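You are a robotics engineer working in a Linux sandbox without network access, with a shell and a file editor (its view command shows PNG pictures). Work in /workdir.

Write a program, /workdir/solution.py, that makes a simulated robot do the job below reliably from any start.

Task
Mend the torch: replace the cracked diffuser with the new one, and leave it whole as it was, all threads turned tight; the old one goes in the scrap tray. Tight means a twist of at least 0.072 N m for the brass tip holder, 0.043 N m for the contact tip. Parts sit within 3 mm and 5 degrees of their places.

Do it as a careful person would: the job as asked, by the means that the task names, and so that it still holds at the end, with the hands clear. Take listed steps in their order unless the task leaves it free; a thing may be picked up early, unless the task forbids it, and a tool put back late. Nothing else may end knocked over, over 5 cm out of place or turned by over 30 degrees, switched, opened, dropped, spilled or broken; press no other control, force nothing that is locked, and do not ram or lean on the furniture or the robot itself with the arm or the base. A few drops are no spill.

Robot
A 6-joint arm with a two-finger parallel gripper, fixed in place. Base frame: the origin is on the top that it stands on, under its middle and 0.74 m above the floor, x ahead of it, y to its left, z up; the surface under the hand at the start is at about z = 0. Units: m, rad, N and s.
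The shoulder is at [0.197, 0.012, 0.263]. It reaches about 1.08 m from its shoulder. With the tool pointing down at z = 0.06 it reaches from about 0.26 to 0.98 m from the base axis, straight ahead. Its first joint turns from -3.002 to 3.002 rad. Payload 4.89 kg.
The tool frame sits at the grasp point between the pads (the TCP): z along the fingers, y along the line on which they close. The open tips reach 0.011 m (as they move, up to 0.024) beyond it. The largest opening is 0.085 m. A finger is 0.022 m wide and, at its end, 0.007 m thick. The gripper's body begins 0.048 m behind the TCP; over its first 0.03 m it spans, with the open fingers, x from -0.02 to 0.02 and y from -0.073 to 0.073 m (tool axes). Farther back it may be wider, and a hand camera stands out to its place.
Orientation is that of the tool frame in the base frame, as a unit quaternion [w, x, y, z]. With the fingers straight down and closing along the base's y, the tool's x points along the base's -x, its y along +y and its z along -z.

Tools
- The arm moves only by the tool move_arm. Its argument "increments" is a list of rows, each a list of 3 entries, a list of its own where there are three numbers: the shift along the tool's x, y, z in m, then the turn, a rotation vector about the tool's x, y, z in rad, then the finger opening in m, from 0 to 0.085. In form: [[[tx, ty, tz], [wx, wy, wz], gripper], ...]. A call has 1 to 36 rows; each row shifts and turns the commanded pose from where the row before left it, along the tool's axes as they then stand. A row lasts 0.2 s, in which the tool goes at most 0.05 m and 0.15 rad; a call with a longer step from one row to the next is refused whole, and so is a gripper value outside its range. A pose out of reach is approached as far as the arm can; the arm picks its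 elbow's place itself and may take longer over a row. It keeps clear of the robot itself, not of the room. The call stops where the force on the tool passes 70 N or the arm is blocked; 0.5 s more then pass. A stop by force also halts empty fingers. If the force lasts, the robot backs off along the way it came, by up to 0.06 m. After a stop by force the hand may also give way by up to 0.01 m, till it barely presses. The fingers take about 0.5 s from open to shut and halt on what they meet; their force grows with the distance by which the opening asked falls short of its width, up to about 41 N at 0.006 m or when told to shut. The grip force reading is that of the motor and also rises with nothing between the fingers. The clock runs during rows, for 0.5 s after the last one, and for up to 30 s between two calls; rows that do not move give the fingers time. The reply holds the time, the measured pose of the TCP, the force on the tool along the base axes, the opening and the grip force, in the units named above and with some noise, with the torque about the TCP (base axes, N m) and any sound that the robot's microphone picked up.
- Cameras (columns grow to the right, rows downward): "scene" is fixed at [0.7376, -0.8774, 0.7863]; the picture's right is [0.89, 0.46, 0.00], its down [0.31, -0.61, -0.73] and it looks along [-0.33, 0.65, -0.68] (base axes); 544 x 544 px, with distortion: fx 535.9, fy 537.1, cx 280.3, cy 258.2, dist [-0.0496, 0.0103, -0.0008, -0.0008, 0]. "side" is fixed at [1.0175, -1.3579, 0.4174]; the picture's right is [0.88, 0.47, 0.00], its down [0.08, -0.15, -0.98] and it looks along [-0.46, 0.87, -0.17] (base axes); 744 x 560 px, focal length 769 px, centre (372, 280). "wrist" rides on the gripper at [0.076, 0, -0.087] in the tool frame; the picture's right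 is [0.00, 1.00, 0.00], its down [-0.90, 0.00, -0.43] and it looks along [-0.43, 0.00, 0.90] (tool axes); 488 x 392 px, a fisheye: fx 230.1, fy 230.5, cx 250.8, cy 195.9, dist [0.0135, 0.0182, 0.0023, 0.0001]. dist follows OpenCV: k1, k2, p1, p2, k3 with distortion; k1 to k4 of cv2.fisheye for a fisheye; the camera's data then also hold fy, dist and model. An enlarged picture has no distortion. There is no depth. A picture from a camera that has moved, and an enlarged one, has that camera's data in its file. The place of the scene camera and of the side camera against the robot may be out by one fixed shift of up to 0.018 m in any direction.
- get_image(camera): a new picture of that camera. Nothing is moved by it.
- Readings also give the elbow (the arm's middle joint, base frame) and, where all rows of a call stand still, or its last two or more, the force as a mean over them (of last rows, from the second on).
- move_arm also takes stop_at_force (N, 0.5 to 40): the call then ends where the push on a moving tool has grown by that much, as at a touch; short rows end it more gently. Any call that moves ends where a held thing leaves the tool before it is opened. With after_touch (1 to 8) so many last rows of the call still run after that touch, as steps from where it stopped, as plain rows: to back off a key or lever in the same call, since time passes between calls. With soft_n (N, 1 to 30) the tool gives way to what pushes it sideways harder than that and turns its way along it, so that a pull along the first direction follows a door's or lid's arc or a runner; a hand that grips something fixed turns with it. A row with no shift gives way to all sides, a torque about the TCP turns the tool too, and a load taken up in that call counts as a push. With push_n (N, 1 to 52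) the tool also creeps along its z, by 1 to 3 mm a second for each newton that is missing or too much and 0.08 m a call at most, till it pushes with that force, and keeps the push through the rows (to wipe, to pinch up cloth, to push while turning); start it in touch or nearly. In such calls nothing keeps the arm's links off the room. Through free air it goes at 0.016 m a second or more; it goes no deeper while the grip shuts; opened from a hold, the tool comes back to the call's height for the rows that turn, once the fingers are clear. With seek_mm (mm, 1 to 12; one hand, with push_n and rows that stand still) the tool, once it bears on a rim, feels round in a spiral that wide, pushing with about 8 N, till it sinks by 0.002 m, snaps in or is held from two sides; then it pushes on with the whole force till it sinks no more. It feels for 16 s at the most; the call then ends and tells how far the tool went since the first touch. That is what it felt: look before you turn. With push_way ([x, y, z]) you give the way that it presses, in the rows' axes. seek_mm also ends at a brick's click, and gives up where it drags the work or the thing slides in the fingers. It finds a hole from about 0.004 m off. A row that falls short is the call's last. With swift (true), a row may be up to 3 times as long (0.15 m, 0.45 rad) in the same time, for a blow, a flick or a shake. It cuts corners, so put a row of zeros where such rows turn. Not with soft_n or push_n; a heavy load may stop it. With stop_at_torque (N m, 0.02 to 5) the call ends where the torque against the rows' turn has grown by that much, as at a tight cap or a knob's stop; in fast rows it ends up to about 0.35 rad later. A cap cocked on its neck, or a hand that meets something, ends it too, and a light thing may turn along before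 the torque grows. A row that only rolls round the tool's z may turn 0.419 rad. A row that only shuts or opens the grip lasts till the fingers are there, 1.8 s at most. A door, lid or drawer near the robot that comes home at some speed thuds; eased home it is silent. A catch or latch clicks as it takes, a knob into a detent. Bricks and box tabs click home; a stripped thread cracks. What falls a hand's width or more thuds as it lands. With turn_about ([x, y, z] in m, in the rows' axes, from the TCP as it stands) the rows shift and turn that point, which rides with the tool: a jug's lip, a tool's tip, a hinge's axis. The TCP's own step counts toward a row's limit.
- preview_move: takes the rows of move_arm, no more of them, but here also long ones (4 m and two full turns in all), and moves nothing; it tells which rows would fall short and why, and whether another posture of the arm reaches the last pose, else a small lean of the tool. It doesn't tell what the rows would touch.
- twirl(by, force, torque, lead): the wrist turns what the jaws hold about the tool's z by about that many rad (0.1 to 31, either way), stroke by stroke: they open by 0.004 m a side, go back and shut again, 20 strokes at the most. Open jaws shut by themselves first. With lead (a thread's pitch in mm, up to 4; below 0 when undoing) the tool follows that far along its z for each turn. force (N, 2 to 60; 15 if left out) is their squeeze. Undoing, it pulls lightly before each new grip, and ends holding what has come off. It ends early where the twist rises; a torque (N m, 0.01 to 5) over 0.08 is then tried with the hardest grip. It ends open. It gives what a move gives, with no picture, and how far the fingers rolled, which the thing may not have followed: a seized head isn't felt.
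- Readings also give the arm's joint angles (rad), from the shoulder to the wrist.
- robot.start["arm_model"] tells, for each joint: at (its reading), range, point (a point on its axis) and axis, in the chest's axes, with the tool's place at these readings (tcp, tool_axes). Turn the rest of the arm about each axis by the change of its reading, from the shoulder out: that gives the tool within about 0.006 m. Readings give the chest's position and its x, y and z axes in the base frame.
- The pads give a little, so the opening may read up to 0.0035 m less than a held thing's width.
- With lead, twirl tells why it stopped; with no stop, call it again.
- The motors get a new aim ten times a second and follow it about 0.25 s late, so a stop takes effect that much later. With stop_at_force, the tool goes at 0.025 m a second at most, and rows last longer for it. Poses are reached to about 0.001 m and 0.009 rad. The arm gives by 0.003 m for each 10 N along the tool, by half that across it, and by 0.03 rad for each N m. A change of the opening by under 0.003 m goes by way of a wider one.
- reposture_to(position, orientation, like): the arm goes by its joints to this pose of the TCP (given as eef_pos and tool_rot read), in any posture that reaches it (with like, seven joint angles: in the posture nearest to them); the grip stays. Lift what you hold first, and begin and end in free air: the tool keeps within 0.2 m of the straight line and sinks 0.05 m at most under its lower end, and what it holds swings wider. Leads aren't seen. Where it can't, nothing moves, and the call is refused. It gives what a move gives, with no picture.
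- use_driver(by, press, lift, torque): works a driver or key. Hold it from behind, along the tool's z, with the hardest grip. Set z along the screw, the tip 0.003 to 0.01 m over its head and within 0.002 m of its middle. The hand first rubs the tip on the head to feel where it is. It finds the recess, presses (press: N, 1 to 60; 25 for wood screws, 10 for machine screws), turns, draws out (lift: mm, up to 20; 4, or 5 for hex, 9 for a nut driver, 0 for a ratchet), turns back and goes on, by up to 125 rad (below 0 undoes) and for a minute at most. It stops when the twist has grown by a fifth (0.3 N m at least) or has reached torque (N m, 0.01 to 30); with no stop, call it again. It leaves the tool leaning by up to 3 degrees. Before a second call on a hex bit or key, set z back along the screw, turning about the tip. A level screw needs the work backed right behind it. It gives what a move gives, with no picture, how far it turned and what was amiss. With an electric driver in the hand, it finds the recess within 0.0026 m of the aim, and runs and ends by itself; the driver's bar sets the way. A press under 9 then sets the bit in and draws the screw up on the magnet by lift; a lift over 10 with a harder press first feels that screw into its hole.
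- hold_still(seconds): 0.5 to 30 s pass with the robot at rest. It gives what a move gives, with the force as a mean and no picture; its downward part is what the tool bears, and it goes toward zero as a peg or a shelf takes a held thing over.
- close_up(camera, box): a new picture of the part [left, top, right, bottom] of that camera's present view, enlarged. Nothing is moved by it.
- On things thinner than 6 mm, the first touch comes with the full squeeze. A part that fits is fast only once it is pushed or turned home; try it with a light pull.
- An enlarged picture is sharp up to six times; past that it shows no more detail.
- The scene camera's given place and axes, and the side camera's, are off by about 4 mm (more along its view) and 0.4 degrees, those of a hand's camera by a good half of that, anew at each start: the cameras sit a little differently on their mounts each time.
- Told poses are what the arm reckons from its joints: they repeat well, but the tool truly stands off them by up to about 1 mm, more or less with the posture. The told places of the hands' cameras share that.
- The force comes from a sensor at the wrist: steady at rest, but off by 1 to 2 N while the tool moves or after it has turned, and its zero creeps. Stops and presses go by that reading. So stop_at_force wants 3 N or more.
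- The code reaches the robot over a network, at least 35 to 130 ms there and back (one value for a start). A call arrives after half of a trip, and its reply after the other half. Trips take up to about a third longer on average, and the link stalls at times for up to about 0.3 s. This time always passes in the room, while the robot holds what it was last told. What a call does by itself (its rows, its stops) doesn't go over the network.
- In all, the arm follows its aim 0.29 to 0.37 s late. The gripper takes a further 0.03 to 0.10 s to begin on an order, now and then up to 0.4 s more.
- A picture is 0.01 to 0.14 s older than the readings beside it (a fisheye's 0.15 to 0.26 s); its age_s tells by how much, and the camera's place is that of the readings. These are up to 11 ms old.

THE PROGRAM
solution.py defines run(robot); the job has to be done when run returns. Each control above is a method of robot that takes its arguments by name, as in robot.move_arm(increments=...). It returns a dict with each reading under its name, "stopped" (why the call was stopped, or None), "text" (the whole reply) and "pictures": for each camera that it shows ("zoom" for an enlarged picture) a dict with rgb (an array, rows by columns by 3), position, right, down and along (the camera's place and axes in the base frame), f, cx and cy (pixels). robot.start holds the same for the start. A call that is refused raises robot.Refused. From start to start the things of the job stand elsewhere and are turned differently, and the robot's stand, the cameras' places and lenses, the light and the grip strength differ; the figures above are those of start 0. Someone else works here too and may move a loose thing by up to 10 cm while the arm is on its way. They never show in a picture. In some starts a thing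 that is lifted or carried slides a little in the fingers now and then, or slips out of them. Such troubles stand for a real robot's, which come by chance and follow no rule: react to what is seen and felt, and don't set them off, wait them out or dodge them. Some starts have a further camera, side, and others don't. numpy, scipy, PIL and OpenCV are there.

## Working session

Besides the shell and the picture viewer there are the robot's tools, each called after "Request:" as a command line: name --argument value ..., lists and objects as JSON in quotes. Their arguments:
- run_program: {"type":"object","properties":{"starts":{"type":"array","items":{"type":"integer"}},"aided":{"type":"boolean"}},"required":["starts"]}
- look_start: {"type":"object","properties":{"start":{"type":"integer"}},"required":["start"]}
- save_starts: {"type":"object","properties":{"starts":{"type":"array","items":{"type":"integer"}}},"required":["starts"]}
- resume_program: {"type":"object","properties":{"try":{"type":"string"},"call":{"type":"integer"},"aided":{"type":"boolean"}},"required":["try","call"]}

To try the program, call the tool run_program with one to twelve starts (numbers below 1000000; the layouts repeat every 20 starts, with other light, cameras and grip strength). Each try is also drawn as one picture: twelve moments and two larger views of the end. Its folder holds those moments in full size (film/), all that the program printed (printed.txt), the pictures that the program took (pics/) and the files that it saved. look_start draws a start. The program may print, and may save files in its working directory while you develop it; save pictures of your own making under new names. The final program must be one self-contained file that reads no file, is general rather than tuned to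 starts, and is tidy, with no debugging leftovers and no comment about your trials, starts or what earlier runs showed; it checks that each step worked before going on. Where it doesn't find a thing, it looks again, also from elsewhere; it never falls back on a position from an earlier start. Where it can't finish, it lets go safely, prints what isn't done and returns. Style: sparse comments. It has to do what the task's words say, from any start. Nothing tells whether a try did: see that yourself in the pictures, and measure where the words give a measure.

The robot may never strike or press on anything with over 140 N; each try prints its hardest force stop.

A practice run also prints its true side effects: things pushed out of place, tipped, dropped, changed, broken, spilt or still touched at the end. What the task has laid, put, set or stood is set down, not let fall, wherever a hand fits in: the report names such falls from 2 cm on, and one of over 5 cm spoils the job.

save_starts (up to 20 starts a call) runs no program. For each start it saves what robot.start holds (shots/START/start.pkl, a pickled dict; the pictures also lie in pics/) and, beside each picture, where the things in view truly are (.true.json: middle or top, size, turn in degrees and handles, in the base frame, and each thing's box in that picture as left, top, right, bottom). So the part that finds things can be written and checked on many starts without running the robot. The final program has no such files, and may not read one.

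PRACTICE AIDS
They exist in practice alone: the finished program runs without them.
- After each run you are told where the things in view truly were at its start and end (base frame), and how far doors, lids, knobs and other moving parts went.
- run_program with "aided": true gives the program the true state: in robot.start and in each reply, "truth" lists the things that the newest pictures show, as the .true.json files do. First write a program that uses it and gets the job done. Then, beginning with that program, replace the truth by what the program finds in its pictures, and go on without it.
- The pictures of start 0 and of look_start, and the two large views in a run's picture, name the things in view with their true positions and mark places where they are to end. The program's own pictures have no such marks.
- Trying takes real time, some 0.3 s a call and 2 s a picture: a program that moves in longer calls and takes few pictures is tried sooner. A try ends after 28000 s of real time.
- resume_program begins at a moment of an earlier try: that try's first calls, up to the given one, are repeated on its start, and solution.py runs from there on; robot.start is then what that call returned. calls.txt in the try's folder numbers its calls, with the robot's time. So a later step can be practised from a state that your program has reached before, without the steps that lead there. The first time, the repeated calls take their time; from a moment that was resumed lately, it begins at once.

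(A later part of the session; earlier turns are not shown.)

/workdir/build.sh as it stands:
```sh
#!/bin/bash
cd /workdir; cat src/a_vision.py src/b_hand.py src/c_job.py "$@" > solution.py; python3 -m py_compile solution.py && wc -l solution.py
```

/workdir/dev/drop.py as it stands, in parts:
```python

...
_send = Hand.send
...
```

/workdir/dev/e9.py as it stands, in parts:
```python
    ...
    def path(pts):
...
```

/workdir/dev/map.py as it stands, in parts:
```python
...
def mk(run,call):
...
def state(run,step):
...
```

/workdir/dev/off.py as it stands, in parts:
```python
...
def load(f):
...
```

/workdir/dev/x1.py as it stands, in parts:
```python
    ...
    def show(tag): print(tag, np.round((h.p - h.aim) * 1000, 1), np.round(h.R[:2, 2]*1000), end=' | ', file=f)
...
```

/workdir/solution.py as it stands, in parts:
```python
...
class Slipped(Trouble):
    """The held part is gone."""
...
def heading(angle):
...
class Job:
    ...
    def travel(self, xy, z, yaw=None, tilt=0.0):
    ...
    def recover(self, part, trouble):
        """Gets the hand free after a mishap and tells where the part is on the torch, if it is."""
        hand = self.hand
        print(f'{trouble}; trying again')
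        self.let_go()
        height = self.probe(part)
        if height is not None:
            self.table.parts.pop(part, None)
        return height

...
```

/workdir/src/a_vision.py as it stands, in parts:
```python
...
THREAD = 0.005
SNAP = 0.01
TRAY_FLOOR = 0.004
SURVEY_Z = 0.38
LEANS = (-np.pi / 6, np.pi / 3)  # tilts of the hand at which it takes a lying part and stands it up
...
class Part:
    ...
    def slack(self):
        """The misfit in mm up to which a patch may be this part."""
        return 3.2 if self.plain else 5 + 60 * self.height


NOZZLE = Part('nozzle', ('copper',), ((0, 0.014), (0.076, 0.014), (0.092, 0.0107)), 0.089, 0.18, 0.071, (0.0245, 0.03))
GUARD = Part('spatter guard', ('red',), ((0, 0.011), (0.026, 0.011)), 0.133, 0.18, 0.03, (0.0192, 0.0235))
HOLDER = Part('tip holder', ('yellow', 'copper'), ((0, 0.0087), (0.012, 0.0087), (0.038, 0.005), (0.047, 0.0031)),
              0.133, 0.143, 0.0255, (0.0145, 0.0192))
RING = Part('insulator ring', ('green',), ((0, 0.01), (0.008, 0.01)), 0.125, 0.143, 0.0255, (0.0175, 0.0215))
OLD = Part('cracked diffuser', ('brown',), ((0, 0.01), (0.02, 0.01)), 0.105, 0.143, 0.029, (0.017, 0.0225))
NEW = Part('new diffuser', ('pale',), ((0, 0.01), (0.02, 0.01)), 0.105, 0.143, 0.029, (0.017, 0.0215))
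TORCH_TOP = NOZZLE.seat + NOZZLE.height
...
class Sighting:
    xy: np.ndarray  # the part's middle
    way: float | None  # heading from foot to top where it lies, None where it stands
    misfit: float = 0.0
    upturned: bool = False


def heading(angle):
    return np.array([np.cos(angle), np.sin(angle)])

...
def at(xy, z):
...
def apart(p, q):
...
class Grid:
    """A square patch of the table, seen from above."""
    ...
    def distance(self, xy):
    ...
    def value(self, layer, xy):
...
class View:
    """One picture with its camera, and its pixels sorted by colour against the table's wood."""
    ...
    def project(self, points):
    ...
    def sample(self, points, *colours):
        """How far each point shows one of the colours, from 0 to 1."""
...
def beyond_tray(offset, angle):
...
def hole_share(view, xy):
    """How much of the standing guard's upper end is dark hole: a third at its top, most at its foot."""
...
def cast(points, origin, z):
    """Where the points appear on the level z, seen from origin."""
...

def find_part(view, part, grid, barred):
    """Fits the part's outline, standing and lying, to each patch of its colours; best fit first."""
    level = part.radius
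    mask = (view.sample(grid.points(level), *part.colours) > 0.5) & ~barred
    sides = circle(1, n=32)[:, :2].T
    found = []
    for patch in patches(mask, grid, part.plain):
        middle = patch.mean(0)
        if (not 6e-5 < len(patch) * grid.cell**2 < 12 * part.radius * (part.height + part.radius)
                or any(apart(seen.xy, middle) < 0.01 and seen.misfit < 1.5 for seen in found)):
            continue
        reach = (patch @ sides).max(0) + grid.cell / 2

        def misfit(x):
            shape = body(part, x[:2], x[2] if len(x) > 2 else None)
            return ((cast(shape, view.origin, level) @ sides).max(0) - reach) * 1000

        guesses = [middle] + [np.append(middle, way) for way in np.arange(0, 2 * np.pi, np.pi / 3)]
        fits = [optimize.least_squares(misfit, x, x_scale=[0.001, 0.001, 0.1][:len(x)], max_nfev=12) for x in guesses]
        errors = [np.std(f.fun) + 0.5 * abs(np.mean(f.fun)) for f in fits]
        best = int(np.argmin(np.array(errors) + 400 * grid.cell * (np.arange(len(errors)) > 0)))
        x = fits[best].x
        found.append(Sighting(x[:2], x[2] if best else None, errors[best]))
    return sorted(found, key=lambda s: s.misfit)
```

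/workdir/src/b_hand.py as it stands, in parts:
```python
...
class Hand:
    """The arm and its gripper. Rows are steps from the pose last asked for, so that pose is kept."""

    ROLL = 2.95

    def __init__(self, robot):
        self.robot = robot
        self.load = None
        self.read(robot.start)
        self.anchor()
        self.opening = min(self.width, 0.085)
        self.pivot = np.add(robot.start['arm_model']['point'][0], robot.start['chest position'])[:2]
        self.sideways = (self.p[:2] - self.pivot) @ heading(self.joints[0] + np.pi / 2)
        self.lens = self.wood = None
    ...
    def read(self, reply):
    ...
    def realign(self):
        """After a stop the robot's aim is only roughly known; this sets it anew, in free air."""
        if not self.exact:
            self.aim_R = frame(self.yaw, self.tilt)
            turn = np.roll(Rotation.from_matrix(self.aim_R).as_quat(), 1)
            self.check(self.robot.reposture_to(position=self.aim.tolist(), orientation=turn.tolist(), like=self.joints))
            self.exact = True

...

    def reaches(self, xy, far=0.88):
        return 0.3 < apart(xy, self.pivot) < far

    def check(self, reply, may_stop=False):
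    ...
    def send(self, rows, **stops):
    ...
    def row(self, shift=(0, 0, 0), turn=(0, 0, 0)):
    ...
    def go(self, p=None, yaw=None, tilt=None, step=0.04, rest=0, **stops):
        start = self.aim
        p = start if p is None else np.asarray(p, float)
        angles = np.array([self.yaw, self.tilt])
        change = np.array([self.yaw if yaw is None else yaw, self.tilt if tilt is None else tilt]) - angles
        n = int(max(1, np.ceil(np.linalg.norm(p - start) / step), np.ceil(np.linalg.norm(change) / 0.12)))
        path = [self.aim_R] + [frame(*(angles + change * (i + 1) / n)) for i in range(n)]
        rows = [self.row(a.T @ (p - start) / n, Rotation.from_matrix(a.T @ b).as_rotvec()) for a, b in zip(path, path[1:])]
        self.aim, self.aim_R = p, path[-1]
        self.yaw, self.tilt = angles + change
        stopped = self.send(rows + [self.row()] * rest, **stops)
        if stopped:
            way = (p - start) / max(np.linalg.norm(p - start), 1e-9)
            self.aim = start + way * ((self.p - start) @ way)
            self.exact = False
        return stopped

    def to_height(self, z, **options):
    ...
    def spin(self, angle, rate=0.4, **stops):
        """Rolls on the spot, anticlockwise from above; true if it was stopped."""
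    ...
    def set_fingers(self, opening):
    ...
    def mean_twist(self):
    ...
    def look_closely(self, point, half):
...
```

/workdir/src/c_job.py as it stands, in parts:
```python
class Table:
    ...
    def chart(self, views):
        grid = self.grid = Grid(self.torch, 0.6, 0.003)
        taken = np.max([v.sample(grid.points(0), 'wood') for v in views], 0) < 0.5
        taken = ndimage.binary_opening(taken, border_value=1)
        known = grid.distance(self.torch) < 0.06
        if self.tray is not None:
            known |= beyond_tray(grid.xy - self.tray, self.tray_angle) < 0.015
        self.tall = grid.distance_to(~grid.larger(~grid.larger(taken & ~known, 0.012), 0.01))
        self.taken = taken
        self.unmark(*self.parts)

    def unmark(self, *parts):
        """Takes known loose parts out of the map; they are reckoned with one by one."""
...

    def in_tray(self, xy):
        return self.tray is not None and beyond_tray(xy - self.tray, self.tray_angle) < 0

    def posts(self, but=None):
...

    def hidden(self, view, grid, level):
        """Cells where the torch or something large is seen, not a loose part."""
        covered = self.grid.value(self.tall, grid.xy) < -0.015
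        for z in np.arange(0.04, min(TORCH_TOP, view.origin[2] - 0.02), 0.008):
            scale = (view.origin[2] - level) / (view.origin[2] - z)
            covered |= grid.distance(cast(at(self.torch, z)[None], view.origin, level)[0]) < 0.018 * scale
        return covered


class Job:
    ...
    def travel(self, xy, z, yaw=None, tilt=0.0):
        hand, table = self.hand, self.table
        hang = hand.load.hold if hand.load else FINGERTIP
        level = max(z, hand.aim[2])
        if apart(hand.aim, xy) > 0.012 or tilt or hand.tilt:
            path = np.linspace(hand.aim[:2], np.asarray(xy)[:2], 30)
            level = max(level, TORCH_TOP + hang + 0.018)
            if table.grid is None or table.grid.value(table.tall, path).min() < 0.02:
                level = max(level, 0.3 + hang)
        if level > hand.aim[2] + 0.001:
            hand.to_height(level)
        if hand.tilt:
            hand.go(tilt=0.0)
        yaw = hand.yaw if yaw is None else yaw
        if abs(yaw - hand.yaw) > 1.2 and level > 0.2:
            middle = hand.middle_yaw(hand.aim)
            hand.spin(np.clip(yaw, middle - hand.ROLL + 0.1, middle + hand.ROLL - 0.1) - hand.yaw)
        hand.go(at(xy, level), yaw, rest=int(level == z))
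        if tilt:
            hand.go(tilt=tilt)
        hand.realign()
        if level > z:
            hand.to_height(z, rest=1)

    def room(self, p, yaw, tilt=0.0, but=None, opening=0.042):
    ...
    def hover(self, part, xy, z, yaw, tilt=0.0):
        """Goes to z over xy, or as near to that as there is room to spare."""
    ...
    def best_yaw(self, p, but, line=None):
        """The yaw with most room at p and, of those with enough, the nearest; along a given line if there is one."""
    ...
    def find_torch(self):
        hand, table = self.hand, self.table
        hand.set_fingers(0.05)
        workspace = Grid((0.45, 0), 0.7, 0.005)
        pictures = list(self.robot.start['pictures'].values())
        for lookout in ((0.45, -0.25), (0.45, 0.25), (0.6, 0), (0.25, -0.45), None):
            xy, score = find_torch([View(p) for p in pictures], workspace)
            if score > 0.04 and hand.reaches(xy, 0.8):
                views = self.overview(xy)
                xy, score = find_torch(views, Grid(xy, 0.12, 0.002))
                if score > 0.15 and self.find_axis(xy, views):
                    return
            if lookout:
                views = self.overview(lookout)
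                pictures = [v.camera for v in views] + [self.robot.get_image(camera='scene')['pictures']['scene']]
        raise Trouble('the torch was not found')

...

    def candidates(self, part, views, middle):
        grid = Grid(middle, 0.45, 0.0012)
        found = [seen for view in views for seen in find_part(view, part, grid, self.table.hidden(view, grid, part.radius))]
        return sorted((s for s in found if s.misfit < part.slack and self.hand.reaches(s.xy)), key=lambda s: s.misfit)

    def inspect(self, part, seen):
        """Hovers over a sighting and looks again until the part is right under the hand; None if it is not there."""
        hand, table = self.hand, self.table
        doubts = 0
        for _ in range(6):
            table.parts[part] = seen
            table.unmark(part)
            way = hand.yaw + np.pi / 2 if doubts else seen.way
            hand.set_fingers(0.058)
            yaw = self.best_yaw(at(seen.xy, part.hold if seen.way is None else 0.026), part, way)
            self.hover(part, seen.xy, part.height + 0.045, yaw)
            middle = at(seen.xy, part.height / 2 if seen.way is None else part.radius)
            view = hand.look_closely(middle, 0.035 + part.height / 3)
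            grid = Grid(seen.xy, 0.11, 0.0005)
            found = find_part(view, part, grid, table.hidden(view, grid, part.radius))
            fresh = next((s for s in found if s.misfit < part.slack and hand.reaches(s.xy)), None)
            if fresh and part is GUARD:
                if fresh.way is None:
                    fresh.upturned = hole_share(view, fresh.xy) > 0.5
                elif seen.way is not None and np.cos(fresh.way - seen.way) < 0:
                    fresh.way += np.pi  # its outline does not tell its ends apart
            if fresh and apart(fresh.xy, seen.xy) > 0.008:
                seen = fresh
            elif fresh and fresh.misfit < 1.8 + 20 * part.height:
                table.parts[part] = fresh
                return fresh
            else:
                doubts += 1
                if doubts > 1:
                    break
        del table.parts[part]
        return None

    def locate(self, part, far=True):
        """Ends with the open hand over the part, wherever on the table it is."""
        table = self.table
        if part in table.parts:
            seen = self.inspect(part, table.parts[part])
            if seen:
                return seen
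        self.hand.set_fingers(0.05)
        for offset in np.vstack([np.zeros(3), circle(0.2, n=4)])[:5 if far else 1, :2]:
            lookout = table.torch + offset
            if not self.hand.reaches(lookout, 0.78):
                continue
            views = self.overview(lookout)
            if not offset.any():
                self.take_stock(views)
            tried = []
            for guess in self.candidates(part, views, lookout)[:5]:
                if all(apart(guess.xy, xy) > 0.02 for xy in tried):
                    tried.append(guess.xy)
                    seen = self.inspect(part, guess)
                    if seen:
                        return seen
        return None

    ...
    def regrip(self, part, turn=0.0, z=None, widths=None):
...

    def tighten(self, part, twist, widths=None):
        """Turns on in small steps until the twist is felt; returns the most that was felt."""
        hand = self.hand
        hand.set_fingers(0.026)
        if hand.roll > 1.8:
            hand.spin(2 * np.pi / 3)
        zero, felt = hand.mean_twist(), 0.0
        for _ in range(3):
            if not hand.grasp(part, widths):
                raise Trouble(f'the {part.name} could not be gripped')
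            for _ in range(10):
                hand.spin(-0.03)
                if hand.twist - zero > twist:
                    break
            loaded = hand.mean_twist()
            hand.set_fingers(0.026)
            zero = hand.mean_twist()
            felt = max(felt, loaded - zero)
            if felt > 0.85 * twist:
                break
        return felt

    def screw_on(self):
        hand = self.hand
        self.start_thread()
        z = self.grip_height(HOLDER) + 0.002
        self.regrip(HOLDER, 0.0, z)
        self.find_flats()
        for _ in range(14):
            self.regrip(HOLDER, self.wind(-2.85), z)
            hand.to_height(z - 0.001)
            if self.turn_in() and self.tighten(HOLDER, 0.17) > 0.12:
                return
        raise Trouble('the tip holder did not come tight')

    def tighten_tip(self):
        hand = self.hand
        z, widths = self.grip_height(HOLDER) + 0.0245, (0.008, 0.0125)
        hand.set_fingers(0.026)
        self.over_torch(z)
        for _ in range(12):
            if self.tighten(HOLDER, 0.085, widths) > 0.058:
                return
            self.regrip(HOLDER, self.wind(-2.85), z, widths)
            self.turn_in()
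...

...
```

View /tmp/t.png

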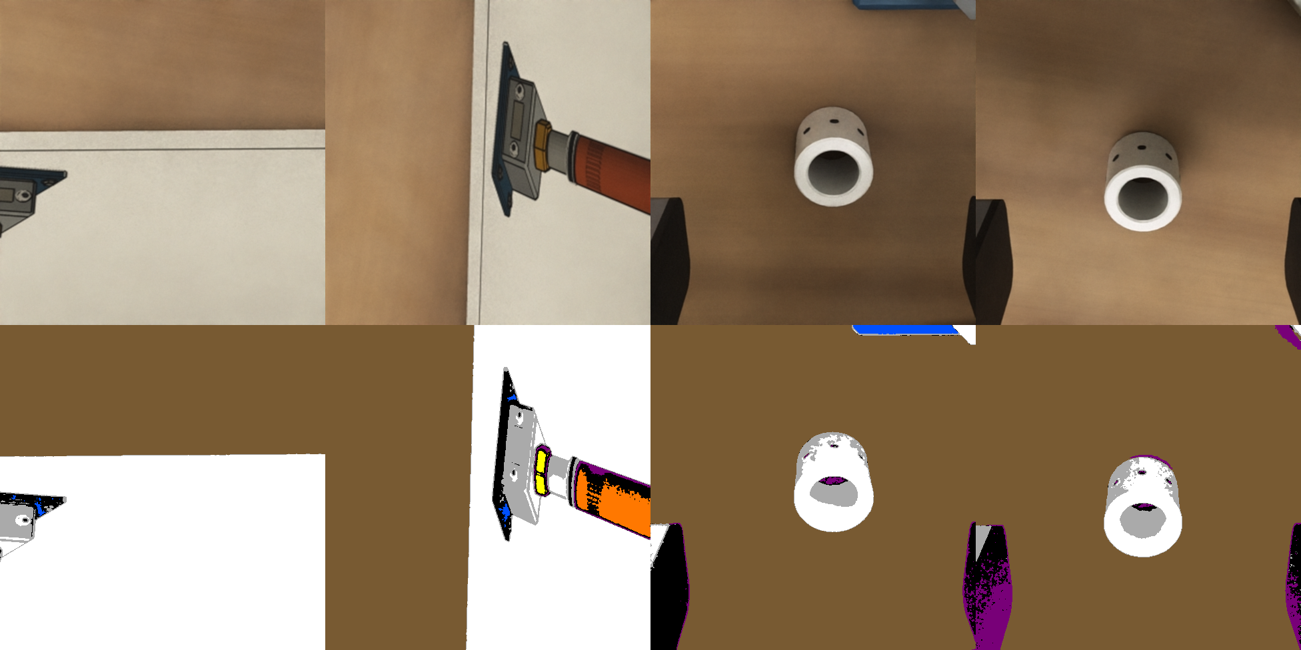

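```bash
cd /workdir && cp -r src bak/src_v2 && python3 - <<'E'
import re
def sub(f, old, new, n=1):
    s=open(f).read(); assert s.count(old)>=1, old; assert n==0 or s.count(old)==n, (s.count(old), old); open(f,'w').write(s.replace(old,new))
A,B,C='src/a_vision.py','src/b_hand.py','src/c_job.py'
sub(A,'''def find_part(view, part, grid, barred):
    """Fits the part's outline, standing and lying, to each patch of its colours; best fit first."""
    level = part.radius
    mask = (view.sample(grid.points(level), *part.colours) > 0.5) & ~barred
    sides''','''def find_part(view, part, grid, mask):
    """Fits the part's outline, standing and lying, to each patch of the mask; best fit first."""
    sides''')
sub(A,"cast(shape, view.origin, level) @ sides","cast(shape, view.origin, part.radius) @ sides")
sub(A,'''        return 3.2 if self.plain else 5 + 60 * self.height
''','''        return 3.2 if self.plain else 5 + 60 * self.height

    @property
    def sure(self):
        """The misfit in mm up to which one close look is enough."""
        return 0.8 if self.plain else 1.2 + 20 * self.height
''')
sub(C,'''    def hidden(self, view, grid, level):
        """Cells where the torch or something large is seen, not a loose part."""
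        covered = self.grid.value(self.tall, grid.xy) < -0.015
        for z in np.arange(0.04, min(TORCH_TOP, view.origin[2] - 0.02), 0.008):
            scale = (view.origin[2] - level) / (view.origin[2] - z)
            covered |= grid.distance(cast(at(self.torch, z)[None], view.origin, level)[0]) < 0.018 * scale
        return covered
''','''    def sightings(self, view, part, grid):
        """Where the view may show the part on the table, best fit first."""
        points = grid.points(part.radius)
        mask = view.sample(points, *part.colours) > 0.5
        if part is OLD:  # lit up by the tray, it looks like wood
            mask |= (view.sample(points, 'wood') > 0.5) & self.in_tray(grid.xy, 0.004)
        if not part.plain:
            for z in np.arange(0.04, min(TORCH_TOP, view.origin[2] - 0.02), 0.008):
                scale = (view.origin[2] - part.radius) / (view.origin[2] - z)
                mask &= grid.distance(cast(at(self.torch, z)[None], view.origin, part.radius)[0]) > 0.018 * scale
        return [seen for seen in find_part(view, part, grid, mask)
                if seen.misfit < part.slack and self.grid.value(self.tall, seen.xy) > -0.012
                and apart(seen.xy, self.torch) > 0.025 and 0.3 < apart(seen.xy, self.pivot) < 0.88]
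''')
sub(C,'''    def in_tray(self, xy):
        return self.tray is not None and beyond_tray(xy - self.tray, self.tray_angle) < 0
''','''    def in_tray(self, xy, margin=0.0):
        return self.tray is not None and beyond_tray(xy - self.tray, self.tray_angle) < -margin
''')
sub(C,'''        known = grid.distance(self.torch) < 0.06
        if self.tray is not None:
            known |= beyond_tray(grid.xy - self.tray, self.tray_angle) < 0.015
''','''        known = (grid.distance(self.torch) < 0.06) | self.in_tray(grid.xy, -0.015)
''')
sub(C,'''        found = [seen for view in views for seen in find_part(view, part, grid, self.table.hidden(view, grid, part.radius))]
        return sorted((s for s in found if s.misfit < part.slack and self.hand.reaches(s.xy)), key=lambda s: s.misfit)
''','''        return sorted((s for view in views for s in self.table.sightings(view, part, grid)), key=lambda s: s.misfit)
''')
s=open(C).read()
i=s.index('    def inspect('); j=s.index('    def locate(')
s=s[:i]+'''    def inspect(self, part, seen):
        """Hovers over a sighting and looks until the part is clearly right under the hand; None if it is not there."""
        hand, table = self.hand, self.table
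        doubtful = []
        for _ in range(6):
            table.parts[part] = seen
            table.unmark(part)
            way = hand.yaw + np.pi / 2 if doubtful else seen.way
            hand.set_fingers(0.058)
            yaw = self.best_yaw(at(seen.xy, part.hold if seen.way is None else 0.026), part, way)
            self.hover(part, seen.xy, part.height + 0.045, yaw)
            middle = at(seen.xy, part.height / 2 if seen.way is None else part.radius)
            view = hand.look_closely(middle, 0.035 + part.height / 3)
            fresh = next(iter(table.sightings(view, part, Grid(seen.xy, 0.11, 0.0005))), None)
            if fresh and part is GUARD:
                if fresh.way is None:
                    fresh.upturned = hole_share(view, fresh.xy) > 0.5
                elif seen.way is not None and np.cos(fresh.way - seen.way) < 0:
                    fresh.way += np.pi  # its outline does not tell its ends apart
            if fresh and apart(fresh.xy, seen.xy) > 0.008:
                seen = fresh
            elif fresh and (fresh.misfit < part.sure or any(fresh.agrees(other) for other in doubtful)):
                table.parts[part] = min([fresh] + [s for s in doubtful if s], key=lambda s: s.misfit)
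                return table.parts[part]
            elif doubtful:
                break
            else:
                doubtful.append(fresh)
        del table.parts[part]
        return None

'''+s[j:]
open(C,'w').write(s)
sub(A,'''    upturned: bool = False
''','''    upturned: bool = False

    def agrees(self, other):
        return other is not None and apart(self.xy, other.xy) < 0.004 and (self.way is None) == (other.way is None)
''')
sub(C,'''        if level > hand.aim[2] + 0.001:
            hand.to_height(level)
        if hand.tilt:''','''        if level > hand.aim[2] + 0.001:
            hand.go(hand.within_reach(hand.aim, level))
        if hand.tilt:''')
sub(C,'''        hand.go(at(xy, level), yaw, rest=int(level == z))
        if tilt:
            hand.go(tilt=tilt)
        hand.realign()
        if level > z:
            hand.to_height(z, rest=1)
''','''        hand.go(hand.within_reach(xy, level), yaw, rest=int(level == z))
        if tilt:
            hand.go(tilt=tilt)
        hand.realign()
        if level > z:
            hand.go(at(xy, z), rest=1)
''')
sub(B,'''    def reaches(self, xy, far=0.88):
        return 0.3 < apart(xy, self.pivot) < far
''','''    def reaches(self, xy):
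        """True if the hand can look down on xy from high up."""
        return 0.3 < apart(xy, self.pivot) < self.FAR

    def within_reach(self, xy, z):
        """The point at this height, drawn in where the arm does not reach so far."""
        far = self.FAR + 0.4 * max(0.32 - z, 0)
        return at(self.pivot + (np.asarray(xy)[:2] - self.pivot) * min(1, far / apart(xy, self.pivot)), z)
''')
sub(B,"    ROLL = 2.95\n","    ROLL = 2.95\n    FAR = 0.8\n")
sub(C,"hand.reaches(xy, 0.8)","hand.reaches(xy)")
sub(C,"self.hand.reaches(lookout, 0.78)","self.hand.reaches(lookout)")
sub(B,'''        self.yaw, self.tilt = angles + change
        stopped = self.send(rows + [self.row()] * rest, **stops)
''','''        self.yaw, self.tilt = angles + change
        self.exact &= apart(p, start) < 0.05
        stopped = self.send(rows + [self.row()] * rest, **stops)
''')
sub(B,"After a stop the robot's aim is only roughly known; this sets it anew, in free air.","After a stop or a long way the robot's aim is only roughly known; this sets it anew, in free air.")
s=open(C).read()
i=s.index('    def tighten('); j=s.index('    def screw_on(')
s=s[:i]+'''    def tighten(self, needed, widths=None):
        """Turns the holder or its tip on in small steps, to about twice the twist needed; true if that is well passed."""
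        hand = self.hand
        hand.set_fingers(0.026)
        if hand.roll > 1.8:
            hand.spin(2 * np.pi / 3)
        zero, felt = hand.mean_twist(), 0.0
        self.regrip(HOLDER, widths=widths)
        for _ in range(16):
            hand.spin(-0.03)
            felt = max(felt, hand.twist - zero)
            if felt > 2.1 * needed:
                break
        hand.set_fingers(0.026)
        return felt + zero - hand.mean_twist() > 1.4 * needed

'''+s[j:]
open(C,'w').write(s)
sub(C,"self.tighten(HOLDER, 0.17) > 0.12","self.tighten(HOLDER_TWIST)")
sub(C,"self.tighten(HOLDER, 0.085, widths) > 0.058","self.tighten(TIP_TWIST, widths)")
sub(A,"SNAP = 0.01\n","SNAP = 0.01\nHOLDER_TWIST, TIP_TWIST = 0.072, 0.043\n")
E
./build.sh; cat > /tmp/c.py <<'E'
exec(open('/workdir/dev/map.py').read())
run,step,part=sys.argv[1],int(sys.argv[2]),eval(sys.argv[3])
job=mk(run,state(run,step)); t=job.table
w=View(load(sorted(glob.glob(f'/workdir/runs/{run}/pics/0*_wrist.png'))[1])).wood
for n in sys.argv[4:]:
    f=glob.glob(f'/workdir/runs/{run}/pics/{n}_*.png')[0]; v=View(load(f),w)
    if 'zoom' in f:
        o=v.origin; d=v.axes[2]; 
        import itertools
        g=Grid(o[:2],0.3,0.005); uv=v.project(g.points(0.01)); c=g.xy.reshape(-1,2)[np.argmin(np.linalg.norm(uv-np.array(v.rgb.shape[1::-1])/2,axis=-1))]
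        g=Grid(c,0.11,0.0005)
    else: g=Grid(t.torch,0.45,0.0012)
    print(n,[(np.round(s.xy,3).tolist(),None if s.way is None else round(s.way,1),round(s.misfit,2)) for s in t.sightings(v,part,g)][:6])
E
python3 /tmp/c.py 030_start25 6 OLD 178 181 184 187; ls runs/030_start24/pics/*wrist.png | head -12| xargs -n1 basename | tr '\n' ' '; python3 /tmp/c.py 030_start24 7 NEW 006 009 198 212 358 687
```

```text
1261 solution.py
178 [([0.359, -0.529], None, np.float64(2.4)), ([0.359, -0.529], None, np.float64(2.4)), ([0.359, -0.529], None, np.float64(2.4)), ([0.217, -0.624], np.float64(3.1), np.float64(2.51)), ([0.219, -0.622], None, np.float64(3.17)), ([0.219, -0.622], None, np.float64(3.17))]
181 [([0.362, -0.533], None, np.float64(1.72)), ([0.362, -0.533], None, np.float64(1.72)), ([0.362, -0.533], None, np.float64(1.72)), ([0.362, -0.533], None, np.float64(1.72))]
184 []
187 [([0.262, -0.533], None, np.float64(2.13)), ([0.262, -0.533], None, np.float64(2.13)), ([0.295, -0.508], np.float64(2.3), np.float64(2.34)), ([0.356, -0.532], None, np.float64(2.95)), ([0.292, -0.509], np.float64(5.5), np.float64(3.07)), ([0.292, -0.509], np.float64(5.5), np.float64(3.07))]
000_wrist.png 006_wrist.png 009_wrist.png 170_wrist.png 202_wrist.png 206_wrist.png 260_wrist.png 263_wrist.png 411_wrist.png 414_wrist.png 519_wrist.png 522_wrist.png 006 [([0.569, -0.308], None, np.float64(1.6)), ([0.569, -0.308], None, np.float64(1.6)), ([0.569, -0.308], None, np.float64(1.6)), ([0.569, -0.308], None, np.float64(1.6)), ([0.465, -0.339], np.float64(1.0), np.float64(2.76)), ([0.234, -0.418], np.float64(5.5), np.float64(2.79))]
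009 [([0.283, -0.53], np.float64(1.2), np.float64(1.11)), ([0.573, -0.307], None, np.float64(2.13)), ([0.573, -0.307], None, np.float64(2.13)), ([0.573, -0.307], None, np.float64(2.13)), ([0.573, -0.307], None, np.float64(2.13)), ([0.376, -0.707], None, np.float64(2.53))]
198 []
212 []
358 [([0.566, -0.307], None, np.float64(0.25))]
687 [([0.467, -0.546], None, np.float64(0.26))]
```

```bash
cd /workdir && cat > /tmp/sub.py <<'E'
def sub(f, old, new, n=1):
    s=open(f).read(); assert s.count(old)>=1, old; assert n==0 or s.count(old)==n, (s.count(old), old); open(f,'w').write(s.replace(old,new))
def between(f, a, b, new):
    s=open(f).read(); i=s.index(a); j=s.index(b, i) if b else len(s); open(f,'w').write(s[:i]+new+s[j:])
A,B,C='/workdir/src/a_vision.py','/workdir/src/b_hand.py','/workdir/src/c_job.py'
E
cp /tmp/sub.py dev/sub.py; python3 - <<'E'
exec(open('/tmp/sub.py').read())
between(C,'    def candidates(','    def inspect(','''    def candidates(self, part, views, middle):
        """Sightings of the part, the likeliest first: those that fit well and that both views show."""
        each = [self.table.sightings(view, part, Grid(middle, 0.45, 0.0012)) for view in views]
        found = []
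        for seen in sorted(sum(each, []), key=lambda s: s.misfit):
            if all(apart(seen.xy, other.xy) > 0.02 for other in found):
                found.append(seen)
        return sorted(found, key=lambda s: s.misfit - 2 * sum(any(apart(s.xy, o.xy) < 0.014 for o in one) for one in each))

''')
sub(C,'''            tried = []
            for guess in self.candidates(part, views, lookout)[:5]:
                if all(apart(guess.xy, xy) > 0.02 for xy in tried):
                    tried.append(guess.xy)
                    seen = self.inspect(part, guess)
                    if seen:
                        return seen
''','''            for guess in self.candidates(part, views, lookout)[:4]:
                seen = self.inspect(part, guess)
                if seen:
                    return seen
''')
sub(C,"def locate(self, part, far=True):","def locate(self, part):")
sub(C,"[:5 if far else 1, :2]","[:, :2]")
E
cat > dev/cand.py <<'E'
exec(open('/workdir/dev/map.py').read())
import re
from multiprocessing import Pool
def one(run):
    job=mk(run,state(run,1)); t=job.table
    fs=sorted(glob.glob(f'/workdir/runs/{run}/pics/0*_wrist.png'))[1:3]
    views=[View(load(f)) for f in fs]
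    s=int(run.split('start')[1])%20
    tr=json.load(open(glob.glob(f'/workdir/shots/{s}/pics/*scene.true.json')[0]))
    tr=tr['things'] if isinstance(tr,dict) and 'things' in tr else tr
    return run,[(np.round(s.xy,3).tolist(),s.way is None,round(float(s.misfit),1)) for s in job.candidates(NEW,views,t.torch)[:3]],[ (x.get('middle') or x.get('top')) for x in tr if 'new' in str(x.get('name'))]
runs=[os.path.basename(p) for a in sys.argv[1:] for p in sorted(glob.glob(f'/workdir/runs/{a}_start*'))]
for r in Pool(6).map(one,runs): print(*r)
E
ls shots/4 shots/4/pics 2>/dev/null | head -20; nproc
```

```text
shots/4:
pics
start.pkl

shots/4/pics:
000_scene.json
000_scene.png
000_scene.true.json
000_side.json
000_side.png
000_side.true.json
000_wrist.json
000_wrist.png
000_wrist.true.json
2
```

```bash
cd /workdir && sed -i 's/Pool(6)/Pool(2)/' dev/cand.py && time python3 dev/cand.py 025 030 2>&1 | cut -c1-200
```

```text
025_start10 [([0.45, -0.503], False, 1.4), ([0.571, -0.103], True, 1.9), ([0.273, -0.748], False, 2.2)] []
025_start11 [([0.487, -0.545], True, 1.7), ([0.174, -0.361], True, 2.2)] []
025_start12 [([0.382, -0.66], True, 1.8), ([0.21, -0.6], True, 2.0), ([0.192, -0.581], True, 2.0)] []
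025_start13 [([0.341, -0.34], True, 2.3), ([0.495, 0.151], False, 2.7)] []
025_start2 [([0.367, -0.254], False, 1.1), ([0.806, -0.329], True, 2.4), ([0.713, -0.345], False, 3.0)] []
025_start3 [([0.464, -0.623], True, 1.7), ([0.553, -0.189], False, 2.5)] []
025_start4 [([0.57, -0.312], True, 1.4), ([0.202, -0.376], False, 1.7), ([0.688, -0.298], False, 2.1)] []
025_start5 [([0.46, -0.333], False, 1.1), ([0.508, -0.238], False, 1.6), ([0.233, -0.558], True, 2.3)] []
025_start6 [([0.386, -0.311], True, 1.5), ([0.752, -0.302], True, 1.2), ([0.622, -0.235], False, 1.7)] []
025_start7 [([0.414, -0.397], False, 1.6)] []
025_start8 [([0.616, 0.286], False, 1.1), ([0.705, -0.04], False, 0.8), ([0.542, -0.08], True, 3.0)] []
025_start9 [([0.603, -0.359], True, 1.8)] []
030_start14 [([0.56, -0.361], True, 1.5), ([0.264, -0.512], False, 1.4), ([0.279, -0.527], True, 1.6)] []
030_start15 [([0.632, -0.33], False, 1.6), ([0.231, -0.339], False, 1.5), ([0.79, -0.246], False, 2.0)] []
030_start16 [([0.634, -0.536], True, 1.4), ([0.104, -0.32], False, 2.0), ([0.284, -0.774], False, 2.1)] []
030_start17 [([0.361, -0.232], True, 1.3), ([0.292, -0.689], False, 1.4), ([0.136, -0.368], False, 1.7)] []
030_start18 [([0.507, -0.49], True, 2.0), ([0.751, -0.297], True, 2.2), ([0.095, -0.316], False, 2.2)] []
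030_start19 [([0.526, -0.449], False, 1.4), ([0.365, -0.494], True, 2.5), ([0.551, -0.089], True, 2.0)] []
030_start20 [([0.568, -0.262], True, 1.7), ([0.489, -0.283], False, 3.0)] []
030_start21 [([0.489, -0.436], True, 1.6), ([0.706, -0.425], True, 2.5)] []
030_start22 [([0.37, -0.252], True, 1.6), ([0.788, -0.324], False, 2.0), ([0.204, -0.529], True, 2.3)] []
030_start23 [([0.466, -0.623], True, 1.9), ([0.68, -0.389], True, 1.1), ([0.777, -0.381], True, 2.4)] []
030_start24 [([0.569, -0.308], True, 1.6), ([0.465, -0.339], False, 2.8), ([0.234, -0.418], False, 2.8)] []
030_start25 [([0.454, -0.333], False, 1.1), ([0.515, -0.235], False, 2.2)] []
real	0m24.465s
user	0m46.109s
sys	0m0.838s
```

```bash
cd /workdir && python3 - <<'E'
import json
for s in range(20):
    tr=json.load(open(f'shots/{s}/pics/000_scene.true.json'))
    if s==0: print(str(tr)[:900])
    tr=tr['things'] if isinstance(tr,dict) and 'things' in tr else tr
    print(s,[(x.get('middle') or x.get('top')) for x in tr if 'diffuser' in str(x) and 'crack' not in str(x)],end='; ')
E
```

```text
{'time_s': 0.0, 'things': [{'name': 'diffuser', 'centre': [0.567, -0.261, 0.01], 'size': [0.02, 0.02, 0.02], 'yaw': -96.0, 'tilt': 0, 'foot_top_z': [0.0, 0.02], 'box': [340, 315, 351, 330]}, {'name': 'copper nozzle', 'centre': [0.484, -0.251, 0.135], 'size': [0.028, 0.028, 0.092], 'yaw': -45.0, 'tilt': 0, 'foot_top_z': [0.089, 0.181], 'box': [301, 231, 318, 280]}, {'name': 'scrap', 'top': [0.607, -0.409, 0.004], 'size': [0.114, 0.084], 'yaw': -128.0}]}
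0 [None]; 1 [None]; 2 [None]; 3 [None]; 4 [None]; 5 [None]; 6 [None]; 7 [None]; 8 [None]; 9 [None]; 10 [None]; 11 [None]; 12 [None]; 13 [None]; 14 [None]; 15 [None]; 16 [None]; 17 [None]; 18 [None]; 19 [None]; 
```

```bash
cd /workdir && sed -i "s/\[ (x.get('middle') or x.get('top')) for x in tr if 'new' in str(x.get('name'))\]/[x['centre'][:2] for x in tr if x['name']=='diffuser']/" dev/cand.py && python3 dev/cand.py 025 030 2>&1 | sed 's/, True/ S/g; s/, False/ L/g' | python3 -c "
import sys,re
for l in sys.stdin:
    p=[list(map(float,m)) for m in re.findall(r'\[(-?[\d.]+), (-?[\d.]+)\]',l)]
    if len(re.findall(r'\[\[',l))==0 or abs(p[0][0]-p[-1][0])+abs(p[0][1]-p[-1][1])>0.012: print(l,end='')"
```

```text
(no output)
```

```bash
cd /workdir && python3 dev/cand.py 025 2>&1 | sed 's/), (.*)\]/ /' | cut -c1-100
```

```text
025_start10 [([0.45, -0.503], False, 1.4  [[0.45, -0.502]]
025_start11 [([0.487, -0.545], True, 1.7  [[0.485, -0.546]]
025_start12 [([0.382, -0.66], True, 1.8  [[0.38, -0.658]]
025_start13 [([0.341, -0.34], True, 2.3  [[0.342, -0.344]]
025_start2 [([0.367, -0.254], False, 1.1  [[0.369, -0.253]]
025_start3 [([0.464, -0.623], True, 1.7  [[0.464, -0.622]]
025_start4 [([0.57, -0.312], True, 1.4  [[0.57, -0.309]]
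025_start5 [([0.46, -0.333], False, 1.1  [[0.458, -0.335]]
025_start6 [([0.386, -0.311], True, 1.5  [[0.384, -0.315]]
025_start7 [([0.414, -0.397], False, 1.6)] [[0.414, -0.392]]
025_start8 [([0.616, 0.286], False, 1.1  [[0.614, 0.285]]
025_start9 [([0.603, -0.359], True, 1.8)] [[0.6, -0.359]]
```

```bash
cd /workdir && ./build.sh dev/trace.py dev/drop.py
```

```text
1356 solution.py
```

Request:
run_program --starts '[25]'

```text
start 25: the program ran to its end; ended at 794 s after 571 calls; force stops 0; side effects: none; picture: runs/031_start25/film.png
truly, at the start (base frame, m): diffuser middle [0.458, -0.335, 0.01], turned 27.0 degrees; spatter guard middle [0.414, -0.392, 0.146], turned -45.0 degrees; contact tip middle [0.414, -0.392, 0.164], turned -45.0 degrees; copper nozzle middle [0.414, -0.392, 0.135], turned -45.0 degrees; scrap top [0.393, -0.542, 0.004], turned 131.0 degrees; scrap tray middle [0.393, -0.542, 0.014], turned 131.0 degrees
truly, at the end (base frame, m): diffuser middle [0.413, -0.393, 0.115], turned 67.0 degrees; spatter guard middle [0.414, -0.393, 0.146], turned -25.0 degrees; contact tip middle [0.414, -0.392, 0.164], turned -143.0 degrees; copper nozzle middle [0.414, -0.393, 0.135], turned -151.0 degrees; cracked diffuser middle [0.393, -0.544, 0.014], turned -107.0 degrees; scrap top [0.393, -0.542, 0.004], turned 131.0 degrees; scrap tray middle [0.393, -0.542, 0.014], turned 131.0 degrees
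DROP new diffuser call 167
the new diffuser slipped out; trying again
DROP spatter guard call 398
the spatter guard slipped out; trying again
DROP spatter guard call 425
the spatter guard slipped out; trying again
The torch is mended.
```

```bash
cd /workdir && cat dev/flip.py; for f in runs/0{15,17,24,25,26,27,28,29,30,31}_start*/dbg.txt; do [ -f $f ] && awk -v f=$(basename $(dirname $f)) '/DROP/{d=NR} /^ *\. #/{pp=p; p=$0} /Slipped/{ if (NR-l>4 && NR-d>4) {sub(/^ */,"",p); sub(/^ */,"",pp); gsub(/ q6.*/,"",pp); gsub(/F\[.*Tz[-0-9.]*/,"",p); print f, $3,$4,$5, "|", pp, "->", substr(p,1,120)}; l=NR}' $f; done
```

```text
def plan(job):
    _restore(job)
    def flip(part, n):
        for k in range(n):
            seen = job.locate(part)
            print(part.name, k, _fmt(seen), 'call', _N[0])
            if seen.way is None: seen.upturned = True
            job.turn_over(part, seen, 0)
        print(part.name, 'end', _fmt(job.locate(part)), 'call', _N[0])
    def away(part):
        job.fetch(part); job.park(part)
    return [('x', flip, (GUARD, 4)), ('x', flip, (NEW, 2)), ('x', flip, (RING, 2)), ('x', flip, (NOZZLE, 2)), ('x', flip, (HOLDER, 2))]
030_start18 Slipped('the tip holder | . #111 t164 take_off/run p[0.4493, -0.3561, 0.1804] -> . #112 t165 travel/hover p[0.4484, -0.3566, 0.2246] q6 -1.67 w0.0000  ['heard: thud']
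030_start18 Slipped('the tip holder | . #452 t651 spin/travel p[0.4475, -0.4719, 0.2245] -> . #453 t652 travel/hover p[0.4421, -0.5055, 0.225] q6 2.14 w0.0000  ['heard: thud']
```

```bash
cd /workdir && grep -l "slipped" runs/0{15,17,2[4-9],3[01]}_start*/printed.txt | while read f; do d=$(dirname $f); echo "$d: $(grep -c DROP $f) drops; $(grep 'slipped' $f | sed 's/; trying again//; s/the //; s/ slipped out//' | tr '\n' ',')"; done; grep -h 'left the tool\|heard' runs/02[4-9]_*/dbg.txt runs/030*/dbg.txt | sed 's/q6.*w/w/; s/F\[.*Tz[-0-9.]*//' | grep -v click | cut -c1-150 | head -60
```

```text
runs/025_start12: 0 drops; tip holder,
runs/025_start3: 0 drops; nozzle,
runs/025_start8: 0 drops; tip holder,
runs/029_start14: 2 drops; new diffuser,new diffuser,
runs/030_start14: 3 drops; nozzle,spatter guard,tip holder,
runs/030_start15: 3 drops; nozzle,tip holder,tip holder,
runs/030_start16: 3 drops; nozzle,nozzle,spatter guard,
runs/030_start17: 2 drops; nozzle,spatter guard,
runs/030_start18: 3 drops; tip holder,tip holder,new diffuser,insulator ring,tip holder,tip holder,
runs/030_start19: 2 drops; insulator ring,insulator ring,
runs/030_start20: 2 drops; new diffuser,insulator ring,
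runs/030_start21: 1 drops; spatter guard,
runs/030_start22: 2 drops; nozzle,spatter guard,
runs/030_start23: 1 drops; spatter guard,
runs/030_start24: 2 drops; new diffuser,new diffuser,
runs/030_start25: 1 drops; cracked diffuser,
runs/031_start25: 3 drops; new diffuser,spatter guard,spatter guard,
 . #25 t38 take_off/run p[0.3777, -0.4275, 0.2625] w0.0277  ['heard: pop']
  . #392 t608 touch/push_on p[0.3782, -0.4286, 0.1605] w0.0274  ['heard: snap']
 . #25 t35 take_off/run p[0.4128, -0.3913, 0.2625] w0.0277  ['heard: pop']
  . #380 t533 touch/push_on p[0.4135, -0.3922, 0.1609] w0.0272  ['heard: snap']
 . #25 t38 take_off/run p[0.4142, -0.3927, 0.2632] w0.0276  ['heard: pop']
  . #377 t551 touch/push_on p[0.4138, -0.3929, 0.1603] w0.0276  ['heard: snap']
 . #24 t34 take_off/run p[0.3782, -0.428, 0.2634] w0.0274  ['heard: pop']
 . #225 t315 travel/over_torch p[0.5163, -0.4459, 0.2248] w 5: the held thing left the tool; the commande']
 . #25 t35 take_off/run p[0.4486, -0.2862, 0.2626] w0.0273  ['heard: pop']
  . #383 t530 touch/push_on p[0.4493, -0.2869, 0.1604] w0.0273  ['heard: snap']
 . #25 t38 take_off/run p[0.3788, -0.3573, 0.2632] w0.0276  ['heard: pop']
  . #377 t574 touch/push_on p[0.379, -0.3584, 0.1604] w0.0276  ['heard: snap']
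 . #25 t35 take_off/run p[0.3433, -0.3919, 0.2632] w0.0232  ['heard: pop']
  . #401 t548 touch/push_on p[0.343, -0.3928, 0.1603] w0.0273  ['heard: snap']
 . #25 t37 take_off/run p[0.4836, -0.3219, 0.2629] w0.0274  ['heard: pop']
  . #381 t569 touch/push_on p[0.4846, -0.3221, 0.1607] w0.0274  ['heard: snap']
 . #25 t36 take_off/run p[0.4132, -0.3916, 0.2628] w0.0275  ['heard: pop']
  . #388 t570 touch/push_on p[0.4137, -0.3927, 0.1604] w0.0275  ['heard: snap']
 . #25 t36 take_off/run p[0.4485, -0.3566, 0.2637] w0.0271  ['heard: pop']
  . #380 t555 touch/push_on p[0.4491, -0.3576, 0.16] w0.0271  ['heard: snap']
 . #25 t35 take_off/run p[0.4144, -0.2515, 0.2627] w0.0273  ['heard: pop']
  . #375 t526 touch/push_on p[0.414, -0.2512, 0.1591] w0.0273  ['heard: snap']
 . #26 t38 take_off/run p[0.571, 0.1649, 0.2631] w0.0276  ['heard: pop']
 . #253 t368 travel/over_torch p[0.7111, 0.1457, 0.2249] w 5: the held thing left the tool; the commande']
 . #25 t35 take_off/run p[0.4845, -0.3211, 0.2629] w0.0272  ['heard: pop']
  . #377 t526 touch/push_on p[0.4847, -0.3219, 0.1596] w0.0272  ['heard: snap']
  . #639 t1365 touch/push_on p[0.5708, 0.1653, 0.1612] w0.0272  ['heard: snap']
 . #25 t34 take_off/run p[0.448, -0.3569, 0.2629] w0.0274  ['heard: pop']
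 . #25 t36 take_off/run p[0.448, -0.3569, 0.2631] w0.0274  ['heard: pop']
   . #28 t41 travel/hover p[0.3099, -0.3755, 0.2695] w0.0000  ['heard: thud']
 . #289 t393 travel/over_torch p[0.5137, -0.4807, 0.2246] w0.0000  ['heard: thud']
 . #25 t37 take_off/run p[0.52, -0.2857, 0.2628] w0.0000  ['heard: pop']
   . #126 t181 travel/hover p[0.6638, -0.3885, 0.2243] w0.0000  ['heard: thud']
    . #167 t243 travel/hover p[0.6974, -0.3221, 0.2243] w0.0000  ['heard: thud']
 . #25 t39 take_off/run p[0.4494, -0.3582, 0.2631] w0.0273  ['heard: pop']
   . #28 t45 travel/hover p[0.3117, -0.3761, 0.2696] w0.0000  ['heard: thud']
    . #54 t90 travel/hover p[0.3118, -0.3767, 0.2705] w0.0000  ['heard: thud']
 . #25 t37 take_off/run p[0.4136, -0.3218, 0.2625] w0.0271  ['heard: pop']
   . #28 t43 travel/hover p[0.2755, -0.3391, 0.2699] w0.0000  ['heard: thud']
 . #25 t37 take_off/run p[0.4486, -0.3559, 0.2627] w0.0271  ['heard: pop']
   . #112 t165 travel/hover p[0.4484, -0.3566, 0.2246] w0.0000  ['heard: thud']
 . #311 t457 travel/over_torch p[0.5175, -0.4819, 0.2285] w0.0000  ['heard: thud']
    . #362 t527 travel/hover p[0.5175, -0.4819, 0.2248] w0.0000  ['heard: thud']
 . #426 t611 travel/over_torch p[0.4306, -0.4939, 0.2236] w 5: the held thing left the tool; the commande']
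     . #453 t652 travel/hover p[0.4421, -0.5055, 0.225] w0.0000  ['heard: thud']
 . #25 t38 take_off/run p[0.3784, -0.4267, 0.2628] w0.0275  ['heard: pop']
   . #130 t194 travel/hover p[0.492, -0.5261, 0.2247] w0.0000  ['heard: thud']
 . #25 t38 take_off/run p[0.4837, -0.2498, 0.2631] w0.0275  ['heard: pop']
    . #186 t286 travel/hover p[0.5664, -0.2602, 0.228] w0.0000  ['heard: thud']
 . #25 t38 take_off/run p[0.3779, -0.427, 0.2631] w0.0278  ['heard: pop']
   . #41 t62 travel/hover p[0.2399, -0.4451, 0.2294] w0.0000  ['heard: thud']
 . #25 t37 take_off/run p[0.378, -0.3572, 0.2625] w0.0000  ['heard: pop']
   . #55 t81 travel/hover p[0.3595, -0.4957, 0.2293] w0.0000  ['heard: thud']
 . #25 t36 take_off/run p[0.3433, -0.3921, 0.2628] w0.0276  ['heard: pop']
 . #25 t37 take_off/run p[0.4844, -0.3214, 0.2632] w0.0273  ['heard: pop']
 . #345 t490 travel/over_torch p[0.4846, -0.3216, 0.2282] w0.0000  ['heard: thud']
 . #25 t37 take_off/run p[0.4131, -0.3925, 0.2632] w0.0276  ['heard: pop']
   . #135 t197 travel/locate_tray p[0.3921, -0.5449, 0.2292] w0.0000  ['heard: thud']
```

```bash
cd /workdir && for r in runs/029* runs/030_* runs/031*; do echo "$(basename $r): $(grep -h '< turn_over\|! turn_over' $r/dbg.txt | sed 's/S([-0-9. ]*way=/(/; s/ mis=[0-9.]*//; s/^ *< turn_over//' | cut -c1-50 | tr '\n' ';') | $(tail -1 $r/printed.txt | cut -c1-60)"; done
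```

```text
029_start14:   ! turn_over Slipped('the new diffuser slipped ou; | Stopped: the new diffuser could not be fitted. Not done: fit
030_start14: (tip holder (1.11) 0) = True;(tip holder (3.38) 0) = True; | 
030_start15: (new diffuser (2.49) 0) = False;(new diffuser (2.49) 1) = False; | 
030_start16:  | 
030_start17:  | 
030_start18: (tip holder (3.53) 0) = True;  ! turn_over Slipped('the tip holder slipped out';(tip holder (2.75) 0) = True;  ! turn_over Slipped('the tip holder slipped out';(tip holder (2.95) 0) = True; | 
030_start19: (new diffuser (2.34) 0) = False; | 
030_start20:  | 
030_start21:  | 
030_start22: (spatter guard (2.33) 0) = True; | 
030_start23:  | 
030_start24:  | 
030_start25:  | Stopped: the cracked diffuser could not be taken off. Not do
031_start25:  | The torch is mended.
```

```bash
cd /workdir && cat > dev/torture.py <<'E'

_RNG = [None]; _DONE = set(); _PT = 0.45
def _toss(job, key):
    hand, table = job.hand, job.table
    if _RNG[0] is None:
        _RNG[0] = np.random.default_rng(int(np.asarray(job.robot.start['pictures']['scene']['rgb']).sum()))
    rng = _RNG[0]
    if key in _DONE: return
    _DONE.add(key)
    if rng.random() > _PT: return
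    part = hand.load
    over = rng.random() < 0.45
    for _ in range(50):
        xy = table.torch + heading(rng.uniform(0, 6.3)) * (rng.uniform(0.002, 0.02) if over else rng.uniform(0.03, 0.16))
        if over or (table.grid.value(table.tall, xy) > 0.1 and apart(xy, hand.pivot) > 0.36): break
    z = (part.post + part.hold + 0.02) if over else TORCH_TOP + part.hold + 0.018
    job.travel(xy, z)
    if not over: hand.go(tilt=rng.uniform(-0.3, 0.3))
    print('DROP', part.name, 'over' if over else 'aside', 'call', _N[0], file=_F)
    print('DROP', part.name[:3], 'over' if over else 'aside', _N[0])
    hand.set_fingers(min(hand.width + 0.012, 0.085))
    hand.send([hand.row()] * 6)
    raise Slipped('x')
def _pre(name, always):
    f = getattr(Job, name)
    def g(self, *a):
        if always or apart(self.hand.p, self.table.torch) < 0.01: _toss(self, (name, self.hand.load))
        return f(self, *a)
    setattr(Job, name, g)
_pre('park', False); _pre('push_on', True); _pre('screw_on', True)
E
./build.sh dev/trace.py dev/torture.py; sed -i "s/print(f'{trouble}; trying again')/print(f'{trouble}; trying again', file=_F)/" solution.py
```

```text
1369 solution.py
```

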